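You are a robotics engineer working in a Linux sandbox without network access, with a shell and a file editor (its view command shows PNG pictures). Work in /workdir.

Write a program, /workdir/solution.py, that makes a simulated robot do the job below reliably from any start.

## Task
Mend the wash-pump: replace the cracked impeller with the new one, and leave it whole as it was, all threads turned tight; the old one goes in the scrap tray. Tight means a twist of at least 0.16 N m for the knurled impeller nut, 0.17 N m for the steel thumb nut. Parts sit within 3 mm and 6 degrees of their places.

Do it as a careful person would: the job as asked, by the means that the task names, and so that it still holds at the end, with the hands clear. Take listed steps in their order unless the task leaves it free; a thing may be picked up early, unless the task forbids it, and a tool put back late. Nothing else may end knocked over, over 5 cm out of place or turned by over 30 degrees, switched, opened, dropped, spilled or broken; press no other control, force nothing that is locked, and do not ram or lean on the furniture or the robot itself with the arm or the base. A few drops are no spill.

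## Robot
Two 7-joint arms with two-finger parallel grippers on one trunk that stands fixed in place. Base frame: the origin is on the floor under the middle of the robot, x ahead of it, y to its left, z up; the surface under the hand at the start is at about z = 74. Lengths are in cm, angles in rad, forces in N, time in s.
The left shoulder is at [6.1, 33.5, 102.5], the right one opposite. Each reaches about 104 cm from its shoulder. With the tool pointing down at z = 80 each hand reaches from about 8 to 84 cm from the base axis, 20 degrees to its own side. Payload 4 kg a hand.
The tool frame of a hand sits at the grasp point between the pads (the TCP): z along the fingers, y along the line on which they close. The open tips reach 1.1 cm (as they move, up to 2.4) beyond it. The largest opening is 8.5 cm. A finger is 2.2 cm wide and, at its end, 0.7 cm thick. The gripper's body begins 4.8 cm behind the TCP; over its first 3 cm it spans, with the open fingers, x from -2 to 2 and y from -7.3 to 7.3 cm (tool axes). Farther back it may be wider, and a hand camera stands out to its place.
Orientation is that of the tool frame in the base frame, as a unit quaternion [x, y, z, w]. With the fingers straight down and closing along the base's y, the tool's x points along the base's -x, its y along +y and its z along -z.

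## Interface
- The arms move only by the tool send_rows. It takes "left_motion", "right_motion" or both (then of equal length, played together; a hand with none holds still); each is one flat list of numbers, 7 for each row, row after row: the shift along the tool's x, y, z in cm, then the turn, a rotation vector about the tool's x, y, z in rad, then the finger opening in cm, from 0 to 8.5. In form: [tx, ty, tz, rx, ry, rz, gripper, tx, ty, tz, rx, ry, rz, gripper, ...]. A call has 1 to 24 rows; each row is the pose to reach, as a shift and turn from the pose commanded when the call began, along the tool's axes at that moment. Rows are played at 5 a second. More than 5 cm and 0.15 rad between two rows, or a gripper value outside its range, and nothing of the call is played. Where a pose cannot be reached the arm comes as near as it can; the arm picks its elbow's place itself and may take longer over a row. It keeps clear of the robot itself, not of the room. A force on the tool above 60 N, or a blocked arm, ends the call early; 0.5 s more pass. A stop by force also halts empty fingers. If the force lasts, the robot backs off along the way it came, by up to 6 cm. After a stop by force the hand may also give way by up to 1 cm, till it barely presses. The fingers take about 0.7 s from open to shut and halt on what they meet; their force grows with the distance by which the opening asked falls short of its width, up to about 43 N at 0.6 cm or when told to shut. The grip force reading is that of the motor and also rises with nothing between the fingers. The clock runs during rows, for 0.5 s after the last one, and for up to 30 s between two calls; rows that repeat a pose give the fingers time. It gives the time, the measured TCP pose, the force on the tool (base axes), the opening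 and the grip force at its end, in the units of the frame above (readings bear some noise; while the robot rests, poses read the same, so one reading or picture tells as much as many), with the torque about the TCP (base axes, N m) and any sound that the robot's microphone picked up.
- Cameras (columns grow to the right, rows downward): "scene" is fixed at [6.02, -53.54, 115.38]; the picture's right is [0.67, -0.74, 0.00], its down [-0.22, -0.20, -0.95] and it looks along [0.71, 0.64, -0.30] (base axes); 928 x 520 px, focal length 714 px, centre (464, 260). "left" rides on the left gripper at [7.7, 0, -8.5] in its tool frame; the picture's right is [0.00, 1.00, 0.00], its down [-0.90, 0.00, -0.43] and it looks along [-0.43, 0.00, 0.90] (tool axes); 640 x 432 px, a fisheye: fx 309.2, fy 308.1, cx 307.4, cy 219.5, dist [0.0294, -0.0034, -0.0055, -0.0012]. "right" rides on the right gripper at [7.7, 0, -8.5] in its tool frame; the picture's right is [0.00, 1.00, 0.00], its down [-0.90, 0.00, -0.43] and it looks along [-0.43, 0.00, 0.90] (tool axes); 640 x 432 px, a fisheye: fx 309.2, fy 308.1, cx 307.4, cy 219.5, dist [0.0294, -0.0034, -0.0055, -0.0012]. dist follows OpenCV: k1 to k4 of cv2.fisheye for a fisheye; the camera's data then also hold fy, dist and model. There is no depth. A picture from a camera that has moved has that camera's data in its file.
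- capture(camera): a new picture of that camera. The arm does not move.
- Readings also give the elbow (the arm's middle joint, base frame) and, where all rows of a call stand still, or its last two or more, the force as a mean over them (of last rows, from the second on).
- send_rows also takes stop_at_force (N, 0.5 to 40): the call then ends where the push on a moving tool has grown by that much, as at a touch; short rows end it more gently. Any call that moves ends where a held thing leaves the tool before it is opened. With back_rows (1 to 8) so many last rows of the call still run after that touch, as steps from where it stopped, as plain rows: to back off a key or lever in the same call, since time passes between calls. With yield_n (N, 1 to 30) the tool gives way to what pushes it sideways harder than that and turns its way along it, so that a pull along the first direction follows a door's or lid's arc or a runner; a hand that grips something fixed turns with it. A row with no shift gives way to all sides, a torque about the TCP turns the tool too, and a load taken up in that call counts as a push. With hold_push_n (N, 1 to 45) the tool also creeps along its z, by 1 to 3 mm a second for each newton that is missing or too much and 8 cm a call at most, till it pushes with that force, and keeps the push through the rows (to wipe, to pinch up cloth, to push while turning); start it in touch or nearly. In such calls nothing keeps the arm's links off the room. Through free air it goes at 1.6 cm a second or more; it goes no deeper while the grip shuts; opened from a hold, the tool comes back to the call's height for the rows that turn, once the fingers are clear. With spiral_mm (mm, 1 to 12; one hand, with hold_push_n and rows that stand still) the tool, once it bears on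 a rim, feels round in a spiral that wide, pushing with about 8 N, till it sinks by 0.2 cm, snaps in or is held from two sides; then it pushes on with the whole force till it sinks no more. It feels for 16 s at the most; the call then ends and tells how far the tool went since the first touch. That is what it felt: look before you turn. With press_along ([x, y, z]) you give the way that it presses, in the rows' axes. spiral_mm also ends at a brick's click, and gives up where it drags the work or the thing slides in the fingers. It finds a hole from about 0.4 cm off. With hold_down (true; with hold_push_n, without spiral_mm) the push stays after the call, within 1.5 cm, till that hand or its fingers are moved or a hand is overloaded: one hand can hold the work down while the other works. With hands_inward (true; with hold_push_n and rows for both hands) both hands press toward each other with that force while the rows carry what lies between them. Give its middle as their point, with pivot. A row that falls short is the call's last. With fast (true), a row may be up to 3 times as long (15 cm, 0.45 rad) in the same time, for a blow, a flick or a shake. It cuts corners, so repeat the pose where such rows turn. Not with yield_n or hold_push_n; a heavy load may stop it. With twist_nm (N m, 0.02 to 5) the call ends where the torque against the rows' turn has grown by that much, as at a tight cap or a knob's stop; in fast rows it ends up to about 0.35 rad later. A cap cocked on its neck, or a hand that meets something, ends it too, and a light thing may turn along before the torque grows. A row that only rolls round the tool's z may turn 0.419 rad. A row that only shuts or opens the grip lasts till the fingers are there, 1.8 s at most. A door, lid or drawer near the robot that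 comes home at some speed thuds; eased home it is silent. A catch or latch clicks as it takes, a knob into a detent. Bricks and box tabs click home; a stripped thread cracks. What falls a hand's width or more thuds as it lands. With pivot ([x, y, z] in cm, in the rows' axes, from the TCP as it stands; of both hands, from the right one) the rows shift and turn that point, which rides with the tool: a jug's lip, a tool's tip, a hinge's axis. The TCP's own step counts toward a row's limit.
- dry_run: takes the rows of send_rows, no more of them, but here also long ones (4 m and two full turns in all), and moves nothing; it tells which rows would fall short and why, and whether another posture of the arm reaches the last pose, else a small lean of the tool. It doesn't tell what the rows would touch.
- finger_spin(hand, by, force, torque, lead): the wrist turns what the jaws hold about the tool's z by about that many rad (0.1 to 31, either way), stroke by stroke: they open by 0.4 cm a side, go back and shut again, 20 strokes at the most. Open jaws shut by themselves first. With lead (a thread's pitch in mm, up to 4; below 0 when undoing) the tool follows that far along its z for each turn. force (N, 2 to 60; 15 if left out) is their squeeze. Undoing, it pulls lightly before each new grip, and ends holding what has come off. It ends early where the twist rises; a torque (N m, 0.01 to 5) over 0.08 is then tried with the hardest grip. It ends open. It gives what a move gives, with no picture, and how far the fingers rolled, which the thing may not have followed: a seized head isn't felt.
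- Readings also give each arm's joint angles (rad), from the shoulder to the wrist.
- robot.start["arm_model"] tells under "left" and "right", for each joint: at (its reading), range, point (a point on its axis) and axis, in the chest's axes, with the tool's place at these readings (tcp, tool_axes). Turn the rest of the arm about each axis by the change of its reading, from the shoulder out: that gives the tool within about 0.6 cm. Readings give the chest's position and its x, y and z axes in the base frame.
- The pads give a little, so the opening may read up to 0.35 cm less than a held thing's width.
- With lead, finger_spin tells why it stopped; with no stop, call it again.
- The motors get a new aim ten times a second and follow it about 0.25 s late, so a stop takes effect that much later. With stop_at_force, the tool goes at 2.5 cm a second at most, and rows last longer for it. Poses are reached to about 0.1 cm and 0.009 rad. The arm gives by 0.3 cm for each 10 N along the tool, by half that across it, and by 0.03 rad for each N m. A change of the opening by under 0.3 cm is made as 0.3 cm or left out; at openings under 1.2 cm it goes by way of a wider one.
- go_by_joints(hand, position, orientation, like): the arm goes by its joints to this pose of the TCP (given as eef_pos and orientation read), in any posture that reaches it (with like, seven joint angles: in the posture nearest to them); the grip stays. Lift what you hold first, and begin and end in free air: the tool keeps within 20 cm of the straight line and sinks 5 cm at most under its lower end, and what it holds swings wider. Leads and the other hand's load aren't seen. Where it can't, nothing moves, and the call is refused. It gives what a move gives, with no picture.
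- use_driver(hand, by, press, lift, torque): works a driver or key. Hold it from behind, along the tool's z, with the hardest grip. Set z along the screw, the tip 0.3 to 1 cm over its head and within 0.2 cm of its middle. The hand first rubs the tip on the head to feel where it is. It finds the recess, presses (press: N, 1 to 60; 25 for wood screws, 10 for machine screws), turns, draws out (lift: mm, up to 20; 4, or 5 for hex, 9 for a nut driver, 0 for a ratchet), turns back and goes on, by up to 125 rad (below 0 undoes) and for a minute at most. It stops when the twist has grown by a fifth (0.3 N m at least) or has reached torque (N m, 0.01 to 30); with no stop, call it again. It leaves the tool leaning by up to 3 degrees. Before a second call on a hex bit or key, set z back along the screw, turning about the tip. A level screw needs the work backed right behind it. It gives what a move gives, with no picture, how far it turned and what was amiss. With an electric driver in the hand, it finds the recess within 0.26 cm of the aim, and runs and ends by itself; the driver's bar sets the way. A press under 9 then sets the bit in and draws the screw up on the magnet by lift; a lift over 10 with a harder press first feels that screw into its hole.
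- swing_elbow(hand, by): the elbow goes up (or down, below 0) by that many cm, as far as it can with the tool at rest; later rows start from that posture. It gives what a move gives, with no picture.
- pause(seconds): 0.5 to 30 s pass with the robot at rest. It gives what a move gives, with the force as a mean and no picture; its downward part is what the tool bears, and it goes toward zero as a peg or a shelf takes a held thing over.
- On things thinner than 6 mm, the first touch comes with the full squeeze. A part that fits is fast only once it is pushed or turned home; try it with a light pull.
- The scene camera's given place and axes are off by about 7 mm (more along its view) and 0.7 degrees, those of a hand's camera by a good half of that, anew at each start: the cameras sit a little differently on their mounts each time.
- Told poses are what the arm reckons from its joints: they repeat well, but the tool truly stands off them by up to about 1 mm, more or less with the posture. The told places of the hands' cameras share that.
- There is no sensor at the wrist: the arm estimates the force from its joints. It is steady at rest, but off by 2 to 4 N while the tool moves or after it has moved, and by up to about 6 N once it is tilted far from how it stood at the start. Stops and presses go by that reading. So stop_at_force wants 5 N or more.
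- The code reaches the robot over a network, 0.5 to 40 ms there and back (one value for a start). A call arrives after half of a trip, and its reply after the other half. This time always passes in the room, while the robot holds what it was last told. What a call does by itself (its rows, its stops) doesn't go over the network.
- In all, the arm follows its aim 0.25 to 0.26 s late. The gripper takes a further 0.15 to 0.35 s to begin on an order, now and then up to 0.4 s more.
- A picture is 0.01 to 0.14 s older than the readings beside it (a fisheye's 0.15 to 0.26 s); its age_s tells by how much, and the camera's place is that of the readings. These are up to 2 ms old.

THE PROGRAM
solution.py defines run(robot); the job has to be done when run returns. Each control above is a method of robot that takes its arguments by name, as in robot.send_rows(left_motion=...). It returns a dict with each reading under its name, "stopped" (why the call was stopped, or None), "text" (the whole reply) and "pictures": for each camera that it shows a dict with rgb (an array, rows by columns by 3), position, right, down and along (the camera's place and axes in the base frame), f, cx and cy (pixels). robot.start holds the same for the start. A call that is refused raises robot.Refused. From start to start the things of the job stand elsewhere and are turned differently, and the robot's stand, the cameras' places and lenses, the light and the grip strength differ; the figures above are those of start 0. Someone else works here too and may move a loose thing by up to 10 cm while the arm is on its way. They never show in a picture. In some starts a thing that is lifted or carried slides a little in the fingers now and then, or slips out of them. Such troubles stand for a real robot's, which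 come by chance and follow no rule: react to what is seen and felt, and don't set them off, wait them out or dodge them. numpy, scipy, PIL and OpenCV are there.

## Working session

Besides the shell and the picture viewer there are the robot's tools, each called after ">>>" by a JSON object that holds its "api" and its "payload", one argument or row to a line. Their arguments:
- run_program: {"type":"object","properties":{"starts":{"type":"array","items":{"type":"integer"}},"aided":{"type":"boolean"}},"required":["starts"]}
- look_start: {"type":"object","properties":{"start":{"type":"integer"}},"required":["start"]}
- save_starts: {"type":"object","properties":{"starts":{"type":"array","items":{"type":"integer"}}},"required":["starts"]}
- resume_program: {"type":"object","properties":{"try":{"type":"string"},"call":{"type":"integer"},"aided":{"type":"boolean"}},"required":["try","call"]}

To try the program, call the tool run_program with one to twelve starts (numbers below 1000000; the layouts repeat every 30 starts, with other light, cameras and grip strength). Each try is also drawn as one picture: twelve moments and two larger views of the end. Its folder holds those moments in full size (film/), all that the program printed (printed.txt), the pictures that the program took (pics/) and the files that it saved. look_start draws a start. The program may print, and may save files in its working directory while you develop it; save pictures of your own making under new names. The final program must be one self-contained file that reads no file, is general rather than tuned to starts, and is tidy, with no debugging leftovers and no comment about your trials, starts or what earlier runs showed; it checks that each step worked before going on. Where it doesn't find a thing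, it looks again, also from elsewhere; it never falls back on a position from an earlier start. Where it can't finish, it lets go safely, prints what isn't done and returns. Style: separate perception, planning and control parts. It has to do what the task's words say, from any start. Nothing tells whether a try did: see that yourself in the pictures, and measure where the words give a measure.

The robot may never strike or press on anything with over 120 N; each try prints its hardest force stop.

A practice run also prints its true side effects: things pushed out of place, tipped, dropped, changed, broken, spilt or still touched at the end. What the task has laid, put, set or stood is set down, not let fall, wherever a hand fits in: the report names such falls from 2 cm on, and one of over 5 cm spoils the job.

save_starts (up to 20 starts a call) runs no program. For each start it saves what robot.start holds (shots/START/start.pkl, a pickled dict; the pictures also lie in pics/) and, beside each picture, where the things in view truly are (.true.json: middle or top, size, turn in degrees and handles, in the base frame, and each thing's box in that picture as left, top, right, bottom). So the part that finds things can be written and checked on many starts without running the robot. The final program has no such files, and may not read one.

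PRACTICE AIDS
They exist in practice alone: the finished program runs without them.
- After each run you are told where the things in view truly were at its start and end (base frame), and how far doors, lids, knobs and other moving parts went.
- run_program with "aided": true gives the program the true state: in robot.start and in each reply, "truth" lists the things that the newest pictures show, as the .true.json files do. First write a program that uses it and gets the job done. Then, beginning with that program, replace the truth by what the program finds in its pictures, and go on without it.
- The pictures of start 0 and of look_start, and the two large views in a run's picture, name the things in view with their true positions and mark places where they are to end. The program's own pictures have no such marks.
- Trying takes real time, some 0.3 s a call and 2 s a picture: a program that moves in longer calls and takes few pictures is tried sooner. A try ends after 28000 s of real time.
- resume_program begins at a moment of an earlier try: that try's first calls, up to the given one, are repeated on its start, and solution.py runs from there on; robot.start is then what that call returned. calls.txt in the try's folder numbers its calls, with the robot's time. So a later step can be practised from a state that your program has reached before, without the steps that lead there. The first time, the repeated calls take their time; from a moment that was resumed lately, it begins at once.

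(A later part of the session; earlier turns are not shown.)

>>> {"api": "run_program", "payload": {
  "starts": [0,2,3,4,6,7,8,13,16,25,26,28],
  "aided": true
}}

```text
start 0: the program ran to its end; ended at 1459 s after 900 calls; force stops 0; side effects: none; picture: runs/017_start0/film.png
truly, at the start (base frame, cm): wash pump motor middle [69.9, -7.0, 80.8], turned -147.0 degrees; new impeller middle [64.1, -7.9, 74.9], turned -107.0 degrees; diffuser ring middle [70.1, -6.8, 83.4], turned -147.0 degrees; pump cover middle [70.6, -6.7, 87.0], turned -147.0 degrees; steel thumb nut middle [73.5, -11.5, 85.7], turned -147.0 degrees; steel thumb nut middle [73.0, -1.5, 85.1], turned -147.0 degrees; steel thumb nut middle [64.6, -6.9, 86.3], turned -147.0 degrees; scrap top [65.7, 14.5, 74.4], turned -57.0 degrees; scrap tray middle [65.7, 14.5, 75.4], turned -57.0 degrees
truly, at the end (base frame, cm): wash pump motor middle [59.2, -21.5, 80.0], turned -146.0 degrees; new impeller middle [59.2, -21.5, 82.8], turned -98.0 degrees; thrust collar middle [59.2, -21.4, 84.1], turned -143.0 degrees; diffuser ring middle [69.4, -14.0, 75.0], turned 155.0 degrees; pump cover middle [57.7, 1.6, 76.6], turned -147.0 degrees; knurled impeller nut middle [68.8, -29.7, 74.6], turned -76.0 degrees; steel thumb nut middle [71.2, -25.3, 74.7], turned -45.0 degrees; steel thumb nut middle [72.8, -20.4, 74.7], turned 9.0 degrees; steel thumb nut middle [56.8, -9.1, 74.7], turned 68.0 degrees; cracked impeller middle [63.9, 13.2, 75.3], turned -72.0 degrees; scrap top [65.6, 14.5, 74.4], turned -57.0 degrees
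truly, parts that move: white mailer tuck flap turns from 90 (shut) to 0 (open) degrees: -0 at the start, -0 to -0 on the way, -0 at the end; white mailer left lid wing turns from 90 (shut) to 0 (open) degrees: 0 at the start, 0 to 0 on the way, 0 at the end
Trying again (knurled impeller nut: it is not where it was).
Trying again (knurled impeller nut: it is not where it was).
Trying again (knurled impeller nut: it is not where it was).
Trying again (knurled impeller nut: it is not where it was).
Trying again (knurled impeller nut: it is not where it was).
Trying again (knurled impeller nut: it is not where it was).
Stopped: knurled impeller nut: it is not where it was.
Not done: fit the knurled impeller nut; fit the diffuser ring; fit the cover; fit the thumb nut 1; fit the thumb nut 2; fit the thumb nut 3; put the pump back in its place; look over the finished pump.

start 2: the program ran to its end; ended at 1809 s after 1129 calls; force stops 0; side effects: none; picture: runs/017_start2/film.png
truly, at the start (base frame, cm): wash pump motor middle [69.0, -22.0, 80.0], turned -96.0 degrees; new impeller middle [71.1, -39.2, 74.9], turned -81.0 degrees; diffuser ring middle [69.0, -22.0, 82.6], turned -96.0 degrees; pump cover middle [69.3, -22.0, 86.2], turned -96.0 degrees; steel thumb nut middle [74.8, -22.6, 84.9], turned -96.0 degrees; steel thumb nut middle [66.7, -16.7, 84.9], turned -96.0 degrees; steel thumb nut middle [65.6, -26.7, 84.9], turned -96.0 degrees; scrap top [74.3, 5.1, 74.4], turned -79.0 degrees
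truly, at the end (base frame, cm): wash pump motor middle [68.1, -22.7, 80.0], turned -101.0 degrees; new impeller middle [68.1, -22.7, 82.8], turned -82.0 degrees; diffuser ring middle [68.3, -22.6, 82.6], turned -100.0 degrees; pump cover middle [68.4, -22.8, 86.2], turned -101.0 degrees; steel thumb nut middle [73.8, -23.8, 84.9], turned -134.0 degrees; steel thumb nut middle [66.2, -17.2, 84.9], turned -91.0 degrees; steel thumb nut middle [64.4, -27.1, 84.8], turned 49.0 degrees; cracked impeller middle [72.4, 4.3, 75.3], turned 166.0 degrees; scrap top [74.2, 5.1, 74.4], turned -79.0 degrees
truly, parts that move: white mailer left lid wing turns from 90 (shut) to 0 (open) degrees: 0 at the start, 0 to 0 on the way, 0 at the end; white mailer tuck flap turns from 90 (shut) to 0 (open) degrees: -0 at the start, -0 to -0 on the way, -0 at the end; white mailer lid turns from 90 (shut) to 0 (open) degrees: -0 at the start, -0 to -0 on the way, -0 at the end; white mailer back wall turns from 90 (shut) to 0 (open) degrees: -0 at the start, -0 to -0 on the way, -0 at the end; white mailer right lid wing turns from 90 (shut) to 0 (open) degrees: 0 at the start, 0 to 0 on the way, 0 at the end
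The knurled impeller nut takes a twist of 0.34 N m.
The thumb nut 1 takes a twist of 0.18 N m.
The thumb nut 1 takes a twist of 0.18 N m.
The thumb nut 1 takes a twist of 0.14 N m.
The thumb nut 1 takes a twist of 0.23 N m.
The thumb nut 2 takes a twist of 0.14 N m.
The thumb nut 2 takes a twist of 0.25 N m.
The thumb nut 3 takes a twist of 0.23 N m.
The pump is mended.

start 3: the program ran to its end; ended at 1443 s after 901 calls; force stops 0; side effects: none; picture: runs/017_start3/film.png
truly, at the start (base frame, cm): wash pump motor middle [65.4, -23.6, 80.8], turned -32.0 degrees; diffuser ring middle [65.1, -23.4, 83.4], turned -32.0 degrees; pump cover middle [64.9, -23.0, 87.0], turned -32.0 degrees; steel thumb nut middle [67.9, -18.3, 85.7], turned -32.0 degrees; steel thumb nut middle [59.1, -23.1, 85.1], turned -32.0 degrees; steel thumb nut middle [67.6, -28.4, 86.3], turned -32.0 degrees; scrap top [70.2, 6.9, 74.4], turned 53.0 degrees; scrap tray middle [70.2, 6.9, 75.4], turned 53.0 degrees
truly, at the end (base frame, cm): wash pump motor middle [61.1, -15.8, 80.0], turned -29.0 degrees; diffuser ring middle [61.0, -15.7, 82.6], turned -29.0 degrees; pump cover middle [61.3, -15.6, 86.2], turned -30.0 degrees; knurled impeller nut middle [61.1, -15.8, 85.1], turned -141.0 degrees; steel thumb nut middle [64.9, -3.8, 74.7], turned 179.0 degrees; steel thumb nut middle [59.8, -3.5, 74.7], turned 173.0 degrees; steel thumb nut middle [64.1, -20.8, 84.8], turned 45.0 degrees; cracked impeller middle [68.2, 5.6, 75.3], turned -58.0 degrees; scrap top [70.1, 6.9, 74.4], turned 53.0 degrees
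truly, parts that move: white mailer left lid wing turns from 90 (shut) to 0 (open) degrees: 0 at the start, 0 to 0 on the way, 0 at the end; white mailer tuck flap turns from 90 (shut) to 0 (open) degrees: -0 at the start, -0 to -0 on the way, -0 at the end; white mailer lid turns from 90 (shut) to 0 (open) degrees: -0 at the start, -0 to -0 on the way, -0 at the end
The knurled impeller nut takes a twist of 0.24 N m.
The thumb nut 1 takes a twist of 0.18 N m.
The thumb nut 1 takes a twist of 0.19 N m.
The thumb nut 1 takes a twist of 0.19 N m.
The thumb nut 1 takes a twist of 0.14 N m.
Stopped: the thumb nut 1 does not get tight.
Not done: fit the thumb nut 1; fit the thumb nut 2; fit the thumb nut 3; put the pump back in its place; look over the finished pump.

start 4: the program ran to its end; ended at 1861 s after 1173 calls; force stops 0; side effects: none; picture: runs/017_start4/film.png
truly, at the start (base frame, cm): wash pump motor middle [70.2, -17.2, 80.0], turned -123.0 degrees; new impeller middle [62.8, -41.9, 74.9], turned -107.0 degrees; diffuser ring middle [70.2, -17.2, 82.6], turned -123.0 degrees; pump cover middle [70.4, -17.3, 86.2], turned -123.0 degrees; steel thumb nut middle [75.0, -20.3, 84.9], turned -123.0 degrees; steel thumb nut middle [70.5, -11.4, 84.9], turned -123.0 degrees; steel thumb nut middle [65.0, -19.9, 84.9], turned -123.0 degrees; scrap top [74.5, 7.1, 74.4], turned -87.0 degrees
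truly, at the end (base frame, cm): wash pump motor middle [70.5, -17.2, 80.0], turned -123.0 degrees; new impeller middle [70.5, -17.1, 82.8], turned -109.0 degrees; diffuser ring middle [70.6, -17.1, 82.6], turned -122.0 degrees; pump cover middle [70.7, -17.4, 86.2], turned -123.0 degrees; steel thumb nut middle [75.3, -20.3, 84.9], turned -147.0 degrees; steel thumb nut middle [70.7, -11.4, 84.9], turned 159.0 degrees; steel thumb nut middle [65.3, -19.8, 84.8], turned -94.0 degrees; cracked impeller middle [72.6, 6.0, 75.3], turned 121.0 degrees; scrap top [74.5, 7.1, 74.4], turned -87.0 degrees
truly, parts that move: white mailer left lid wing turns from 90 (shut) to 0 (open) degrees: 0 at the start, 0 to 0 on the way, 0 at the end; white mailer tuck flap turns from 90 (shut) to 0 (open) degrees: -0 at the start, -0 to -0 on the way, -0 at the end; white mailer lid turns from 90 (shut) to 0 (open) degrees: -0 at the start, -0 to -0 on the way, -0 at the end; white mailer left back ear turns from 90 (shut) to 0 (open) degrees: 0 at the start, 0 to 0 on the way, 0 at the end; white mailer right lid wing turns from 90 (shut) to 0 (open) degrees: 0 at the start, 0 to 0 on the way, 0 at the end; white mailer back wall turns from 90 (shut) to 0 (open) degrees: -0 at the start, -0 to -0 on the way, -0 at the end; white mailer right back ear turns from 90 (shut) to 0 (open) degrees: 0 at the start, 0 to 0 on the way, 0 at the end
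The knurled impeller nut takes a twist of 0.22 N m.
The thumb nut 1 takes a twist of 0.18 N m.
The thumb nut 1 takes a twist of 0.19 N m.
The thumb nut 1 takes a twist of 0.26 N m.
The thumb nut 2 takes a twist of 0.22 N m.
The thumb nut 3 takes a twist of 0.09 N m.
The thumb nut 3 takes a twist of 0.19 N m.
The thumb nut 3 takes a twist of 0.26 N m.
The pump is mended.

start 6: the program ran to its end; ended at 106 s after 56 calls; force stops 0; side effects: none; picture: runs/017_start6/film.png
truly, at the start (base frame, cm): wash pump motor middle [73.3, -31.7, 80.3], turned -123.0 degrees; new impeller middle [77.7, -39.6, 74.9], turned -125.0 degrees; diffuser ring middle [73.2, -31.6, 82.9], turned -123.0 degrees; pump cover middle [73.2, -31.6, 86.5], turned -123.0 degrees; knurled impeller nut middle [73.0, -31.5, 85.5], turned -123.0 degrees; steel thumb nut middle [77.9, -34.7, 85.5], turned -123.0 degrees; steel thumb nut middle [73.4, -25.8, 85.0], turned -123.0 degrees; steel thumb nut middle [67.9, -34.1, 85.0], turned -123.0 degrees; scrap top [76.0, -8.3, 74.4], turned 111.0 degrees; scrap tray middle [76.0, -8.3, 75.4], turned 111.0 degrees
truly, at the end (base frame, cm): wash pump motor middle [68.5, -24.9, 80.0], turned -121.0 degrees; new impeller middle [77.5, -39.5, 74.9], turned -124.0 degrees; diffuser ring middle [68.5, -24.9, 82.6], turned -121.0 degrees; pump cover middle [68.8, -25.1, 86.2], turned -121.0 degrees; knurled impeller nut middle [68.5, -24.9, 85.1], turned -121.0 degrees; steel thumb nut middle [73.5, -27.9, 84.9], turned -121.0 degrees; steel thumb nut middle [68.6, -19.1, 84.9], turned -121.0 degrees; steel thumb nut middle [63.5, -27.7, 84.9], turned -121.0 degrees; scrap top [76.0, -8.3, 74.4], turned 111.0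 degrees
Stopped: there is no room to work.
Not done: make room for the work; take off the thumb nut 1; take off the thumb nut 2; take off the thumb nut 3; take off the cover; take off the diffuser ring; take off the knurled impeller nut; take off the thrust collar; put the cracked impeller in the scrap tray; fit the new impeller; fit the thrust collar; fit the knurled impeller nut; fit the diffuser ring; fit the cover; fit the thumb nut 1; fit the thumb nut 2; fit the thumb nut 3; put the pump back in its place; look over the finished pump.

start 7: the program ran to its end; ended at 1773 s after 1095 calls; force stops 0; side effects: none; picture: runs/017_start7/film.png
truly, at the start (base frame, cm): wash pump motor middle [67.9, -11.9, 80.8], turned -50.0 degrees; new impeller middle [62.6, -13.2, 74.9], turned -98.0 degrees; pump cover middle [68.7, -11.2, 86.9], turned -50.0 degrees; knurled impeller nut middle [68.4, -11.4, 85.9], turned -50.0 degrees; steel thumb nut middle [72.8, -7.8, 84.8], turned -50.0 degrees; steel thumb nut middle [63.0, -9.4, 86.1], turned -50.0 degrees; steel thumb nut middle [69.4, -17.1, 86.1], turned -50.0 degrees; scrap top [62.6, 18.7, 74.4], turned -113.0 degrees; scrap tray middle [62.6, 18.7, 75.4], turned -113.0 degrees
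truly, at the end (base frame, cm): wash pump motor middle [68.2, -11.9, 80.0], turned -50.0 degrees; diffuser ring middle [68.2, -11.8, 82.6], turned -49.0 degrees; pump cover middle [68.5, -11.8, 86.2], turned -51.0 degrees; knurled impeller nut middle [68.2, -11.9, 85.1], turned -144.0 degrees; steel thumb nut middle [72.7, -8.2, 84.9], turned -85.0 degrees; steel thumb nut middle [62.8, -10.0, 84.9], turned -49.0 degrees; steel thumb nut middle [69.3, -17.6, 84.8], turned -39.0 degrees; cracked impeller middle [61.2, 17.5, 75.3], turned -22.0 degrees; scrap top [62.6, 18.7, 74.4], turned -113.0 degrees
truly, parts that move: white mailer left lid wing turns from 90 (shut) to 0 (open) degrees: 0 at the start, 0 to 0 on the way, 0 at the end; white mailer tuck flap turns from 90 (shut) to 0 (open) degrees: -0 at the start, -0 to -0 on the way, -0 at the end; white mailer lid turns from 90 (shut) to 0 (open) degrees: -0 at the start, -0 to -0 on the way, -0 at the end
The knurled impeller nut takes a twist of 0.28 N m.
The thumb nut 1 takes a twist of 0.15 N m.
The thumb nut 1 takes a twist of 0.17 N m.
The thumb nut 1 takes a twist of 0.21 N m.
The thumb nut 2 takes a twist of 0.23 N m.
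The thumb nut 3 takes a twist of 0.16 N m.
The thumb nut 3 takes a twist of 0.23 N m.
The pump is mended.

start 8: the program ran to its end; ended at 405 s after 206 calls; force stops 0; side effects: none; picture: runs/017_start8/film.png
truly, at the start (base frame, cm): wash pump motor middle [67.1, -29.1, 80.8], turned -88.0 degrees; new impeller middle [63.4, -35.8, 76.1], turned -55.0 degrees; diffuser ring middle [67.1, -28.8, 83.4], turned -88.0 degrees; pump cover middle [67.3, -28.4, 86.9], turned -88.0 degrees; knurled impeller nut middle [67.1, -28.5, 85.9], turned -88.0 degrees; steel thumb nut middle [72.9, -28.3, 85.6], turned -88.0 degrees; steel thumb nut middle [64.0, -23.7, 85.1], turned -88.0 degrees; steel thumb nut middle [64.3, -33.6, 86.2], turned -88.0 degrees; scrap top [70.4, -3.3, 74.4], turned 141.0 degrees; scrap tray middle [70.4, -3.3, 75.4], turned 141.0 degrees
truly, at the end (base frame, cm): wash pump motor middle [64.5, -22.3, 80.8], turned -93.0 degrees; new impeller middle [60.4, -28.7, 76.1], turned -67.0 degrees; diffuser ring middle [64.5, -22.0, 83.4], turned -93.0 degrees; pump cover middle [64.8, -21.6, 86.9], turned -93.0 degrees; knurled impeller nut middle [64.5, -21.7, 85.9], turned -93.0 degrees; steel thumb nut middle [70.3, -22.0, 85.6], turned -93.0 degrees; steel thumb nut middle [61.8, -16.6, 85.1], turned -93.0 degrees; steel thumb nut middle [61.4, -26.6, 86.2], turned -93.0 degrees; scrap top [70.4, -3.3, 74.4], turned 141.0 degrees
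Stopped: there is no room to work.
Not done: make room for the work; take off the thumb nut 1; take off the thumb nut 2; take off the thumb nut 3; take off the cover; take off the diffuser ring; take off the knurled impeller nut; take off the thrust collar; put the cracked impeller in the scrap tray; fit the new impeller; fit the thrust collar; fit the knurled impeller nut; fit the diffuser ring; fit the cover; fit the thumb nut 1; fit the thumb nut 2; fit the thumb nut 3; put the pump back in its place; look over the finished pump.

start 13: the program ran to its end; ended at 588 s after 315 calls; force stops 0; side effects: none; picture: runs/017_start13/film.png
truly, at the start (base frame, cm): wash pump motor middle [71.0, -10.9, 80.0], turned -98.0 degrees; new impeller middle [69.6, -22.9, 74.9], turned -67.0 degrees; diffuser ring middle [71.0, -10.9, 82.6], turned -98.0 degrees; pump cover middle [71.2, -11.0, 86.2], turned -98.0 degrees; steel thumb nut middle [76.7, -11.8, 84.9], turned -98.0 degrees; steel thumb nut middle [68.8, -5.6, 84.9], turned -98.0 degrees; steel thumb nut middle [67.4, -15.5, 84.9], turned -98.0 degrees; scrap top [70.1, 17.3, 74.4], turned -123.0 degrees; scrap tray middle [70.1, 17.3, 75.4], turned -123.0 degrees
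truly, at the end (base frame, cm): wash pump motor middle [64.1, -9.2, 80.0], turned -97.0 degrees; new impeller middle [70.1, -23.1, 74.9], turned -65.0 degrees; thrust collar middle [64.1, -9.2, 84.1], turned -97.0 degrees; diffuser ring middle [64.2, -9.2, 82.6], turned -97.0 degrees; pump cover middle [71.3, -36.2, 77.2], turned 104.0 degrees; knurled impeller nut middle [64.1, -9.2, 85.1], turned -97.0 degrees; steel thumb nut middle [74.5, -16.2, 74.7], turned 14.0 degrees; steel thumb nut middle [64.1, -26.3, 74.7], turned -22.0 degrees; steel thumb nut middle [62.1, -21.7, 74.7], turned -51.0 degrees; cracked impeller middle [64.1, -9.2, 82.8], turned -97.0 degrees; scrap top [70.1, 17.3, 74.4], turned -123.0 degrees
Trying again (cover: stopped in row 5 (right hand): the held thing left the tool; the commanded pose is now the measured one).
Stopped: the cover is not to be found.
Not done: take off the cover; take off the diffuser ring; take off the knurled impeller nut; take off the thrust collar; put the cracked impeller in the scrap tray; fit the new impeller; fit the thrust collar; fit the knurled impeller nut; fit the diffuser ring; fit the cover; fit the thumb nut 1; fit the thumb nut 2; fit the thumb nut 3; put the pump back in its place; look over the finished pump.

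start 16: the program ran to its end; ended at 1981 s after 1225 calls; force stops 0; side effects: none; picture: runs/017_start16/film.png
truly, at the start (base frame, cm): wash pump motor middle [74.4, -24.0, 80.0], turned -26.0 degrees; new impeller middle [82.2, -36.2, 74.9], turned -80.0 degrees; diffuser ring middle [74.4, -24.0, 82.6], turned -26.0 degrees; pump cover middle [74.5, -23.8, 86.2], turned -26.0 degrees; knurled impeller nut middle [74.4, -24.0, 85.1], turned -26.0 degrees; steel thumb nut middle [77.0, -18.8, 84.9], turned -26.0 degrees; steel thumb nut middle [68.6, -24.4, 84.9], turned -26.0 degrees; steel thumb nut middle [77.6, -28.9, 84.9], turned -26.0 degrees; scrap top [65.2, -3.4, 74.4], turned -72.0 degrees; scrap tray middle [65.2, -3.4, 75.4], turned -72.0 degrees
truly, at the end (base frame, cm): wash pump motor middle [67.9, -23.7, 80.0], turned -26.0 degrees; diffuser ring middle [67.9, -23.6, 82.6], turned -25.0 degrees; pump cover middle [68.2, -23.5, 86.2], turned -26.0 degrees; knurled impeller nut middle [67.9, -23.7, 85.1], turned -103.0 degrees; steel thumb nut middle [70.5, -18.5, 84.9], turned -82.0 degrees; steel thumb nut middle [62.2, -24.2, 84.9], turned 46.0 degrees; steel thumb nut middle [71.2, -28.5, 84.8], turned 45.0 degrees; cracked impeller middle [63.4, -4.0, 75.3], turned -25.0 degrees; scrap top [65.2, -3.4, 74.4], turned -72.0 degrees
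truly, parts that move: white mailer left lid wing turns from 90 (shut) to 0 (open) degrees: 0 at the start, 0 to 0 on the way, 0 at the end; white mailer tuck flap turns from 90 (shut) to 0 (open) degrees: -0 at the start, -0 to -0 on the way, -0 at the end
Trying again (thrust collar: the arm does not get there).
The knurled impeller nut takes a twist of 0.26 N m.
The thumb nut 1 takes a twist of 0.19 N m.
The thumb nut 1 takes a twist of 0.11 N m.
The thumb nut 1 takes a twist of 0.22 N m.
The thumb nut 2 takes a twist of 0.19 N m.
The thumb nut 2 takes a twist of 0.20 N m.
The thumb nut 3 takes a twist of 0.12 N m.
The thumb nut 3 takes a twist of 0.13 N m.
The thumb nut 3 takes a twist of 0.19 N m.
The thumb nut 3 takes a twist of 0.16 N m.
Stopped: the thumb nut 3 does not get tight.
Not done: fit the thumb nut 3; put the pump back in its place; look over the finished pump.

start 25: the program ran to its end; ended at 1999 s after 1272 calls; force stops 0; side effects: none; picture: runs/017_start25/film.png
truly, at the start (base frame, cm): wash pump motor middle [69.7, -8.0, 80.0], turned -49.0 degrees; new impeller middle [79.0, -31.4, 74.9], turned -77.0 degrees; diffuser ring middle [69.7, -8.0, 82.6], turned -49.0 degrees; pump cover middle [69.9, -7.9, 86.2], turned -49.0 degrees; steel thumb nut middle [74.1, -4.2, 84.9], turned -49.0 degrees; steel thumb nut middle [64.3, -6.1, 84.9], turned -49.0 degrees; steel thumb nut middle [70.8, -13.7, 84.9], turned -49.0 degrees; scrap top [61.7, 15.8, 74.4], turned -80.0 degrees; scrap tray middle [61.7, 15.8, 75.4], turned -80.0 degrees
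truly, at the end (base frame, cm): wash pump motor middle [69.8, -7.9, 80.0], turned -48.0 degrees; new impeller middle [69.7, -7.8, 82.8], turned -78.0 degrees; diffuser ring middle [69.8, -7.7, 82.6], turned -48.0 degrees; pump cover middle [70.0, -7.7, 86.2], turned -49.0 degrees; steel thumb nut middle [74.1, -4.0, 84.9], turned -85.0 degrees; steel thumb nut middle [64.2, -6.1, 84.9], turned -134.0 degrees; steel thumb nut middle [70.9, -13.6, 84.8], turned 17.0 degrees; cracked impeller middle [60.1, 14.9, 75.3], turned 177.0 degrees; scrap top [61.7, 15.8, 74.4], turned -80.0 degrees
truly, parts that move: white mailer left lid wing turns from 90 (shut) to 0 (open) degrees: 0 at the start, 0 to 0 on the way, 0 at the end; white mailer tuck flap turns from 90 (shut) to 0 (open) degrees: -0 at the start, -0 to -0 on the way, -0 at the end; white mailer lid turns from 90 (shut) to 0 (open) degrees: -0 at the start, -0 to -0 on the way, -0 at the end
Trying again (pump: stopped in row 4 (right hand): the held thing left the tool; the commanded pose is now the measured one).
The knurled impeller nut takes a twist of 0.33 N m.
Trying again (thumb nut 1: it has slid in the fingers).
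The thumb nut 1 takes a twist of 0.22 N m.
The thumb nut 2 takes a twist of 0.21 N m.
The thumb nut 3 takes a twist of 0.18 N m.
The thumb nut 3 takes a twist of 0.20 N m.
The thumb nut 3 takes a twist of 0.17 N m.
The thumb nut 3 takes a twist of 0.22 N m.
The pump is mended.

start 26: the program ran to its end; ended at 1855 s after 1123 calls; force stops 0; side effects: none; picture: runs/017_start26/film.png
truly, at the start (base frame, cm): wash pump motor middle [71.7, -21.1, 80.0], turned -75.0 degrees; new impeller middle [78.1, -33.4, 74.9], turned -91.0 degrees; diffuser ring middle [71.7, -21.1, 82.6], turned -75.0 degrees; pump cover middle [71.9, -21.1, 86.2], turned -75.0 degrees; steel thumb nut middle [77.3, -19.6, 84.9], turned -74.0 degrees; steel thumb nut middle [67.5, -17.1, 84.9], turned -74.0 degrees; steel thumb nut middle [70.2, -26.8, 84.9], turned -74.0 degrees; scrap top [70.4, 8.3, 74.4], turned 117.0 degrees; scrap tray middle [70.4, 8.3, 75.4], turned 117.0 degrees
truly, at the end (base frame, cm): wash pump motor middle [72.2, -21.1, 80.0], turned -74.0 degrees; diffuser ring middle [72.2, -20.9, 82.6], turned -73.0 degrees; pump cover middle [72.4, -21.0, 86.2], turned -75.0 degrees; steel thumb nut middle [77.7, -19.5, 84.9], turned -148.0 degrees; steel thumb nut middle [68.0, -17.1, 84.9], turned -60.0 degrees; steel thumb nut middle [70.8, -26.7, 84.8], turned -4.0 degrees; cracked impeller middle [68.7, 7.3, 75.3], turned -57.0 degrees; scrap top [70.4, 8.3, 74.4], turned 117.0 degrees
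truly, parts that move: white mailer tuck flap turns from 90 (shut) to 0 (open) degrees: -0 at the start, -0 to -0 on the way, -0 at the end; white mailer left lid wing turns from 90 (shut) to 0 (open) degrees: 0 at the start, 0 to 0 on the way, 0 at the end; white mailer lid turns from 90 (shut) to 0 (open) degrees: -0 at the start, -0 to -0 on the way, -0 at the end
The knurled impeller nut takes a twist of 0.27 N m.
The thumb nut 1 takes a twist of 0.19 N m.
The thumb nut 1 takes a twist of 0.19 N m.
The thumb nut 1 takes a twist of 0.25 N m.
The thumb nut 2 takes a twist of 0.21 N m.
The thumb nut 3 takes a twist of 0.21 N m.
The pump is mended.

start 28: the program ran to its end; ended at 268 s after 145 calls; force stops 0; side effects: wp nut3 on the floor; picture: runs/017_start28/film.png
truly, at the start (base frame, cm): wash pump motor middle [66.6, -5.2, 80.0], turned -75.0 degrees; new impeller middle [65.3, -28.8, 74.9], turned -81.0 degrees; diffuser ring middle [66.6, -5.2, 82.6], turned -75.0 degrees; pump cover middle [66.8, -5.1, 86.2], turned -75.0 degrees; steel thumb nut middle [72.2, -3.7, 84.9], turned -75.0 degrees; steel thumb nut middle [62.4, -1.1, 84.9], turned -75.0 degrees; steel thumb nut middle [65.1, -10.8, 84.9], turned -75.0 degrees; scrap top [85.6, 13.8, 74.4], turned -83.0 degrees
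truly, at the end (base frame, cm): wash pump motor middle [64.1, -9.6, 80.0], turned -75.0 degrees; new impeller middle [65.3, -28.8, 74.9], turned -81.0 degrees; diffuser ring middle [64.1, -9.6, 82.6], turned -75.0 degrees; pump cover middle [64.3, -9.5, 86.2], turned -75.0 degrees; steel thumb nut middle [69.7, -8.1, 84.9], turned -75.0 degrees; steel thumb nut middle [60.0, -5.5, 84.9], turned -75.0 degrees; steel thumb nut middle [101.1, -12.3, 0.7], turned -25.0 degrees; scrap top [85.6, 13.8, 74.4], turned -83.0 degrees
Trying again (thumb nut 1: stopped in row 6 (right hand): the held thing left the tool; the commanded pose is now the measured one).
Stopped: the thumb nut 1 is not to be found.
Not done: take off the thumb nut 1; take off the thumb nut 2; take off the thumb nut 3; take off the cover; take off the diffuser ring; take off the knurled impeller nut; take off the thrust collar; put the cracked impeller in the scrap tray; fit the new impeller; fit the thrust collar; fit the knurled impeller nut; fit the diffuser ring; fit the cover; fit the thumb nut 1; fit the thumb nut 2; fit the thumb nut 3; put the pump back in its place; look over the finished pump.
```

```bash
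cd /workdir; for s in 28 13 25; do echo "--- $s"; n=$(grep -n "left the tool" runs/017_start$s/rows.txt | head -1 | cut -d: -f1); sed -n "$((n-4)),$((n+1))p" runs/017_start$s/rows.txt | sed 's/ M \[[^]]*\]//; s/ q \[[^]]*\]//' | cut -c1-200; grep -A3 "left the tool" runs/017_start$s/trace.txt | cut -c1-200 | tail -3; done; grep "== END" runs/017_*/trace.txt
```

```text
--- 28
108 213.4 send_rows 1 [0.00 0.00 -0.38 0.00 0.00 0.00 1.87]  p [62.56, -15.18, 87.95] F [-3.9, 1.5, -2.8] op 2.39 25.4  
109 215.1 send_rows 6 [0.00 0.00 -1.70 0.00 0.00 0.00 1.87] 14.0 p [62.6, -15.11, 89.65] F [-2.4, 1.6, -1.9] op 2.39 25.1  
110 216.0 send_rows 1 [0.01 0.01 -3.45 0.00 -0.00 0.00 1.87]  p [62.51, -15.13, 93.15] F [-2.5, 1.9, -0.4] op 2.39 25.0  
111 220.5 send_rows 20 [0.59 -4.25 0.02 0.00 -0.00 2.72 1.87]  p [62.28, -19.39, 93.07] F [-2.0, 0.9, -1.3] op 2.39 25.1  
112 222.1 send_rows 12 [-1.47 2.15 -0.03 -0.00 0.00 1.63 1.87]  p [62.17, -20.53, 93.02] F [-1.0, 0.7, 0.6] op 1.83 0.0 stopped in row 6 (right hand): the held thing left the tool; the comma heard: th
113 223.1 send_rows 1 [0.00 0.00 0.00 0.00 0.00 0.00 3.25]  p [62.17, -20.53, 93.03] F [-1.2, 1.0, 0.4] op 3.25 0.0  heard: thud, thud, thud, thud
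 114  224.0 back_off  -> None p[62.14, -20.53, 97.61] F[-1.9, 1.6, -1.6] op 3.25 0.0 turns 6.88 true [69.7, -8.1, 84.9] -75/0
 117  228.0   pic 13
 120  231.8   pic 14
--- 13
278 535.6 send_rows 1 [-0.00 -0.06 -0.05 -0.00 0.00 -0.01 5.20]  p [64.1, -9.31, 89.28] F [-0.5, 0.5, -0.4] op 5.25 0.0  
279 537.0 send_rows 1 [0.00 0.00 0.00 0.00 0.00 0.00 2.50]  p [64.1, -9.33, 89.31] F [-0.3, 0.7, -0.2] op 3.43 31.9  
280 539.5 send_rows 10 [-0.01 -0.00 -2.90 0.00 0.00 0.00 2.50] 14.0 p [64.08, -9.26, 92.25] F [2.3, 0.0, -1.3] op 3.43 31.4  
281 540.2 send_rows 1 [-0.00 -0.00 -0.85 -0.00 0.00 0.00 2.50]  p [64.05, -9.28, 93.06] F [1.5, 1.0, -2.0] op 3.43 31.5  
282 541.7 send_rows 7 [18.85 17.86 -0.14 0.00 0.00 0.53 2.50]  p [71.15, -24.58, 93.19] F [-0.5, 2.1, 1.8] op 2.55 0.0 stopped in row 5 (right hand): the held thing left the tool; the comma 
283 542.9 send_rows 1 [0.00 0.00 0.00 0.00 0.00 0.00 5.20]  p [71.17, -24.59, 93.23] F [0.4, 1.0, 1.0] op 5.25 0.1  
 284  543.8 back_off  -> None p[71.19, -24.52, 97.75] F[2.6, 0.3, -0.5] op 5.25 0.0 true [71.3, -36.2, 77.2] 104/135
 287  547.2   pic 19
 290  551.0   pic 20
--- 25
27 45.8 send_rows 12 [-3.52 -0.04 2.98 0.00 0.00 0.00 5.40] 10.0 p [68.93, -8.3, 88.75] F [-1.1, -0.6, -0.6] op 5.43 0.0  
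28 46.5 send_rows 1 [-0.02 0.01 -0.06 0.00 0.00 0.00 5.40]  p [68.92, -8.3, 88.77] F [-1.6, -0.7, -0.9] op 5.43 0.1  
29 47.8 send_rows 1 [0.00 0.00 0.00 0.00 0.00 0.00 1.60]  p [68.92, -8.34, 88.77] F [-1.6, -1.8, -0.9] op 3.38 38.5  
30 49.2 send_rows 4 [1.01 -0.00 -0.82 0.00 0.00 0.00 1.60]  p [68.8, -8.33, 88.78] F [-1.5, -1.5, -25.4] op 3.34 38.8  
31 51.7 send_rows 4 [0.99 0.00 -0.84 0.00 0.00 0.00 1.60]  p [69.1, -8.38, 92.14] F [-2.6, 1.4, -1.7] op 1.63 0.1 stopped in row 4 (right hand): the held thing left the tool; the comma 
32 54.0 send_rows 1 [0.00 0.00 0.00 0.00 0.00 0.00 5.40]  p [68.95, -8.35, 91.5] F [-3.3, 0.9, -2.2] op 5.43 0.1  
  33   54.9 back_off  -> None p[68.92, -8.32, 96.16] F[-1.8, 0.3, -3.2] op 5.43 0.0 true [69.7, -8.0, 80.0] -47/0
  37   61.4   pic 8
  40   65.2   pic 9
runs/017_start0/trace.txt: 900 1458.8 == END (2096 s)
runs/017_start13/trace.txt: 315  587.7 == END (1111 s)
runs/017_start16/trace.txt:1225 1980.7 == END (3629 s)
runs/017_start2/trace.txt:1129 1809.3 == END (3263 s)
runs/017_start25/trace.txt:1272 1998.8 == END (3451 s)
runs/017_start26/trace.txt:1123 1855.3 == END (3406 s)
runs/017_start28/trace.txt: 145  267.8 == END (527 s)
runs/017_start3/trace.txt: 901 1442.8 == END (2634 s)
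runs/017_start4/trace.txt:1173 1861.3 == END (3406 s)
runs/017_start6/trace.txt:  56  106.5 == END (194 s)
runs/017_start7/trace.txt:1095 1773.1 == END (3354 s)
runs/017_start8/trace.txt: 206  405.4 == END (1088 s)
```

View /workdir/runs/017_start13/film.png

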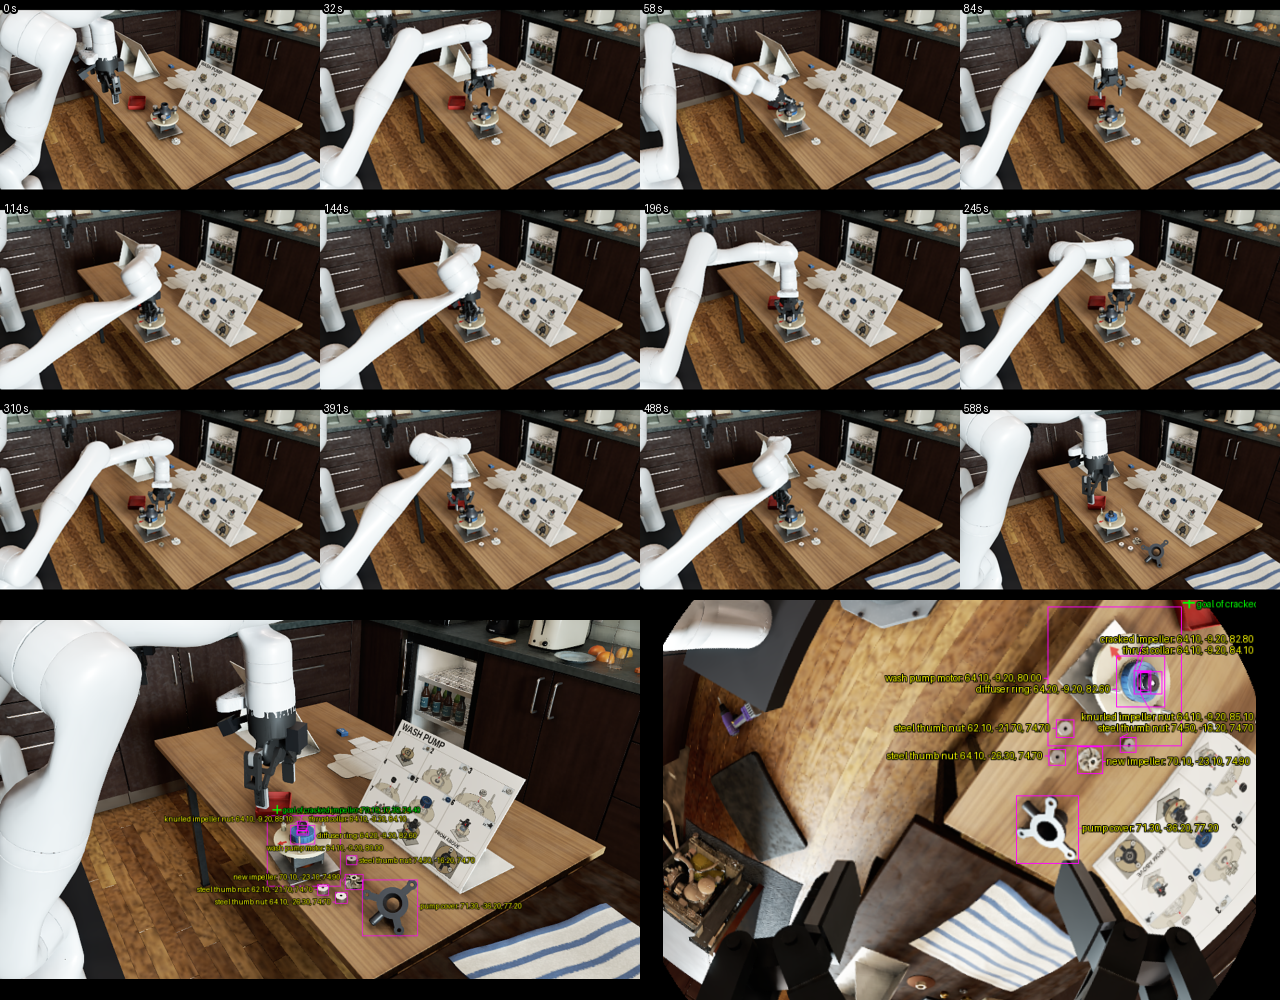

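```bash
cd /workdir; grep "measure_twist\|mean_twist\|turn_nut 1" runs/017_start3/trace.txt | cut -c1-190 | tail -19; echo; grep "measure_twist\|mean_twist\|turn_nut 1" runs/017_start16/trace.txt | cut -c1-190 | tail -17; cat dev/t_torque.py | head -40
```

```text
 732 1236.1 turn_nut 1 -> True p[64.08, -20.49, 87.09] F[-0.2, -2.2, 0.9] op 2.48 20.8 turns 0.84 true [64.1, -20.8, 85.0] -154/0
 740 1252.3 turn_nut 1 -> True p[64.08, -20.47, 86.98] F[0.3, 0.1, -0.4] op 2.34 19.6 turns -0.02 true [64.1, -20.8, 84.9] -96/0
 748 1268.3 turn_nut 1 -> True p[63.99, -20.6, 86.99] F[-2.9, -3.7, -0.6] op 2.48 34.5 turns -0.88 true [64.1, -20.8, 84.8] 74/0
 753 1281.9 turn_nut 1 -> True p[64.0, -20.62, 86.89] F[-1.7, -2.4, -0.3] op 2.48 35.7 turns -1.74 true [64.1, -20.8, 84.8] 69/0
 768 1295.6 mean_twist  -> -0.078 p[63.99, -20.46, 87.02] F[0.7, -0.1, 0.3] op 3.29 0.0 
 783 1308.4 mean_twist  -> 0.097 p[64.12, -20.69, 87.05] F[-2.8, -5.6, -1.1] op 2.42 33.4 turns -1.74 true [64.1, -20.8, 84.8] 64/0
 784 1310.0 measure_twist thumb nut 1 -> 0.175 p[64.12, -20.69, 87.05] F[-2.6, -1.4, -1.2] op 3.33 0.0 turns -1.74 true [64.1, -20.8, 84.8] 64/0
 791 1323.3 turn_nut 1 -> True p[63.97, -20.61, 86.94] F[-1.7, -2.4, -0.2] op 2.48 34.7 turns -2.59 true [64.1, -20.8, 84.8] 60/0
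 806 1338.0 mean_twist  -> -0.066 p[64.02, -20.52, 87.02] F[-1.5, 1.4, -1.5] op 3.29 0.0 
 820 1350.2 mean_twist  -> 0.120 p[64.03, -20.68, 86.98] F[-0.5, -3.6, -0.1] op 2.45 35.3 turns -2.59 true [64.1, -20.8, 84.8] 55/0
 821 1351.6 measure_twist thumb nut 1 -> 0.186 p[64.0, -20.56, 86.97] F[-1.9, 0.5, -0.3] op 3.25 0.1 turns -2.59 true [64.1, -20.8, 84.8] 55/0
 825 1362.5 turn_nut 1 -> True p[64.0, -20.6, 86.96] F[-4.5, -1.2, 0.3] op 2.42 31.8 turns -3.45 true [64.1, -20.8, 84.8] 53/0
 840 1376.2 mean_twist  -> -0.009 p[63.92, -20.45, 86.99] F[-1.0, 0.2, -1.7] op 3.33 0.1 
 857 1390.3 mean_twist  -> 0.178 p[64.07, -20.68, 86.95] F[-1.9, -2.8, -0.8] op 2.48 34.3 turns -3.45 true [64.1, -20.8, 84.8] 50/0
 858 1391.8 measure_twist thumb nut 1 -> 0.187 p[64.02, -20.52, 86.94] F[-0.5, -0.1, -0.1] op 3.29 0.0 turns -3.45 true [64.1, -20.8, 84.8] 50/0
 866 1405.8 turn_nut 1 -> True p[63.93, -20.68, 86.97] F[-4.2, -2.1, -1.0] op 2.42 33.2 turns -4.31 true [64.1, -20.8, 84.8] 47/0
 881 1421.0 mean_twist  -> -0.015 p[64.02, -20.54, 86.92] F[-2.0, 0.7, 0.3] op 3.29 0.1 
 895 1432.8 mean_twist  -> 0.124 p[63.96, -20.67, 86.89] F[-0.1, -3.1, 0.6] op 2.48 35.8 turns -4.31 true [64.1, -20.8, 84.8] 44/0
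 896 1434.2 measure_twist thumb nut 1 -> 0.138 p[63.97, -20.51, 86.98] F[-1.3, -0.4, -0.7] op 3.29 0.1 turns -4.31 true [64.1, -20.8, 84.8] 44/0

1060 1796.9 turn_nut 1 -> True p[62.23, -24.09, 86.99] F[3.5, 2.6, 3.0] op 2.5 36.2 turns -0.88 true [62.2, -24.2, 84.9] 70/0
1068 1814.2 turn_nut 1 -> True p[62.25, -24.11, 86.98] F[-1.1, 2.6, -0.7] op 2.5 38.5 turns -1.74 true [62.2, -24.2, 84.9] 64/0
1086 1830.5 mean_twist  -> 0.025 p[62.21, -24.13, 87.03] F[0.4, 0.5, 0.5] op 3.28 0.0 
1104 1845.5 mean_twist  -> 0.147 p[62.2, -24.2, 86.99] F[-0.3, 2.1, 0.3] op 2.42 34.3 turns -1.74 true [62.2, -24.2, 84.9] 61/0
1105 1846.6 measure_twist thumb nut 3 -> 0.123 p[62.2, -24.2, 86.99] F[0.0, 2.7, -0.4] op 3.28 0.1 turns -1.74 true [62.2, -24.2, 84.9] 61/0
1109 1857.7 turn_nut 1 -> True p[62.21, -24.13, 86.94] F[-3.2, 2.8, 2.8] op 2.5 36.4 turns -2.60 true [62.2, -24.2, 84.9] 59/0
1127 1873.7 mean_twist  -> 0.049 p[62.25, -24.27, 87.12] F[-0.1, 2.2, 0.1] op 3.28 0.2 
1144 1888.2 mean_twist  -> 0.184 p[62.22, -24.2, 86.98] F[0.7, 1.9, 0.2] op 2.42 35.6 turns -2.60 true [62.2, -24.2, 84.9] 57/0
1145 1889.3 measure_twist thumb nut 3 -> 0.135 p[62.22, -24.2, 86.98] F[0.5, 1.6, 0.0] op 3.28 0.0 turns -2.60 true [62.2, -24.2, 84.9] 57/0
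1151 1901.7 turn_nut 1 -> True p[62.22, -24.14, 86.96] F[0.2, 0.7, 1.1] op 2.46 36.2 turns -3.46 true [62.2, -24.2, 84.9] 55/0
1166 1915.5 mean_twist  -> -0.003 p[62.21, -24.16, 86.96] F[-0.4, 1.9, -0.9] op 3.24 0.0 
1180 1928.1 mean_twist  -> 0.188 p[62.2, -24.2, 86.91] F[0.5, 1.4, 1.4] op 2.46 36.9 turns -3.46 true [62.2, -24.2, 84.9] 51/0
1181 1930.0 measure_twist thumb nut 3 -> 0.191 p[62.18, -24.2, 86.89] F[0.7, 0.9, 0.2] op 3.24 0.0 turns -3.46 true [62.2, -24.2, 84.9] 51/0
1187 1942.2 turn_nut 1 -> True p[62.21, -24.09, 87.0] F[-3.3, 1.2, -0.2] op 2.42 33.4 turns -4.32 true [62.2, -24.2, 84.9] 49/0
1204 1957.2 mean_twist  -> 0.007 p[62.26, -24.17, 87.11] F[-0.3, 1.0, -0.6] op 3.31 0.1 
1220 1971.4 mean_twist  -> 0.168 p[62.19, -24.19, 87.04] F[0.3, 1.9, -0.6] op 2.5 36.1 turns -4.32 true [62.2, -24.2, 84.9] 46/0
1221 1973.3 measure_twist thumb nut 3 -> 0.161 p[62.2, -24.18, 87.03] F[-0.3, 1.5, 0.6] op 3.28 0.0 turns -4.32 true [62.2, -24.2, 84.9] 46/0
import numpy as np
def model(d,lean,swing,z=89.5):
    S=np.array([0,0,102.5]); T=np.array([d,0,z])/1; zt=np.array([np.sin(lean),0,-np.cos(lean)]); W=T-31*zt
    v=W-S; L=np.linalg.norm(v); u=v/L
    if L>73.3: return None
    a=(42**2+L*L-31.4**2)/(2*L); h=np.sqrt(42**2-a*a); n=np.array([-u[2],0,u[0]])
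    E=S+a*u+h*(np.cos(swing)*n+np.sin(swing)*np.array([0,-1,0]))
    ms=[(2.33,(S+E)/2,1),(1.6,E+(W-E)*0.57,2),(1.18,W+9*zt,3),(1.0,W+22*zt,3)]
    e=(E-S)/42; a2=np.cross([0,0,1],e); a2/=np.linalg.norm(a2); f=(W-E)/31.4; a4=np.cross(e,f); a4/=np.linalg.norm(a4); a6=np.cross(f,zt); b=np.linalg.norm(a6); a6/=b
    def tq(P,ax,lev,F):
        t=sum(np.cross(p-P,[0,0,-9.81*m]) for m,p,l in ms if l>=lev)+np.cross(T-P,[0,0,-F]); return abs(t@ax)/100
    F=(36.7-tq(S,a2,1,0))/(tq(S,a2,1,1)-tq(S,a2,1,0))
    return F,tq(S,e,2,27),tq(E,a4,2,27),tq(W,f,3,27),tq(W,a6,3,27),E,np.arccos(f@zt)
for d in (69.5,64,59):
  for lean in (0,0.3,0.5,0.7,0.9,1.1):
    out=[]
    for sw in (0,0.6,1.0,1.3,1.57):
        r=model(d,lean,sw)
        if r: out.append('%4.1f (j3 %2.0f j5 %3.1f j6 %3.1f Ez %3.0f y%3.0f q6 %.1f)'%(r[0],r[1],r[3],r[4],r[5][2],r[5][1],r[6]) if sw in (1.0,1.57) else '%4.1f'%r[0])
    print(d,lean,*out)
```

```bash
cd /workdir; grep -l "finger_spin" runs/*/solution.py dev/*.py 2>/dev/null; for r in $(grep -l "finger_spin" runs/*/solution.py | xargs -n1 dirname); do echo "== $r"; grep -i "spin\|roll\|twist" $r/printed.txt | cut -c1-330 | head -12; done | head -70
```

```text
runs/004_start2/solution.py
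dev/e2.py
== runs/004_start2
spin t 81.5 p [65.53, -26.66, 87.18] F [-2.7, -2.7, 3.1] M [0.4, -0.43, -0.08] op 3.68 gf 0.0 q7 0.175 stop None
fingers rolled: -12.008 | strokes: 6 225.78373789787292 [ 0.00564687 -0.         -2.77543887]
spin t 142.3 p [65.62, -26.65, 87.43] F [-0.6, -1.3, 4.2] M [0.11, -0.14, 0.11] op 3.6 gf 0.1 q7 2.505 stop None
fingers rolled: -12.008 | strokes: 5 377.6450135707855 [ 0.01202138 -0.00200356 -0.19634921]
spin t 212.4 p [65.58, -26.62, 87.61] F [0.7, -1.0, 2.8] M [0.3, 0.09, -0.08] op 3.6 gf 0.1 q7 2.018 stop None
fingers rolled: -12.008 | strokes: 5 546.706716299057 [ 0.012295    0.01024583 -0.7643389 ]
spin t 285.6 p [65.62, -26.61, 87.76] F [-0.1, -1.7, 2.1] M [0.24, -0.2, 0.09] op 3.6 gf 0.1 q7 0.618 stop None
fingers rolled: -8.814 | strokes: 7 712.9074704647064 [ 0.00254738  0.00764214 -2.35123161]
spin t 353.6 p [65.55, -26.68, 87.86] F [0.0, -2.0, 2.7] M [0.23, -0.11, 0.14] op 3.6 gf 0.1 q7 0.616 stop None
fingers rolled: -7.243 | strokes: 8 877.4159958362579 [ 0.00763591 -0.0025453  -2.34676965]
spin t 421.9 p [65.55, -26.57, 87.98] F [1.3, -1.2, 2.7] M [0.03, 0.15, 0.06] op 3.6 gf 0.0 q7 1.126 stop None
fingers rolled: -6.789 | strokes: 8 1045.35817527771 [ 0.00684819 -0.01826184 -1.75770217]
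```

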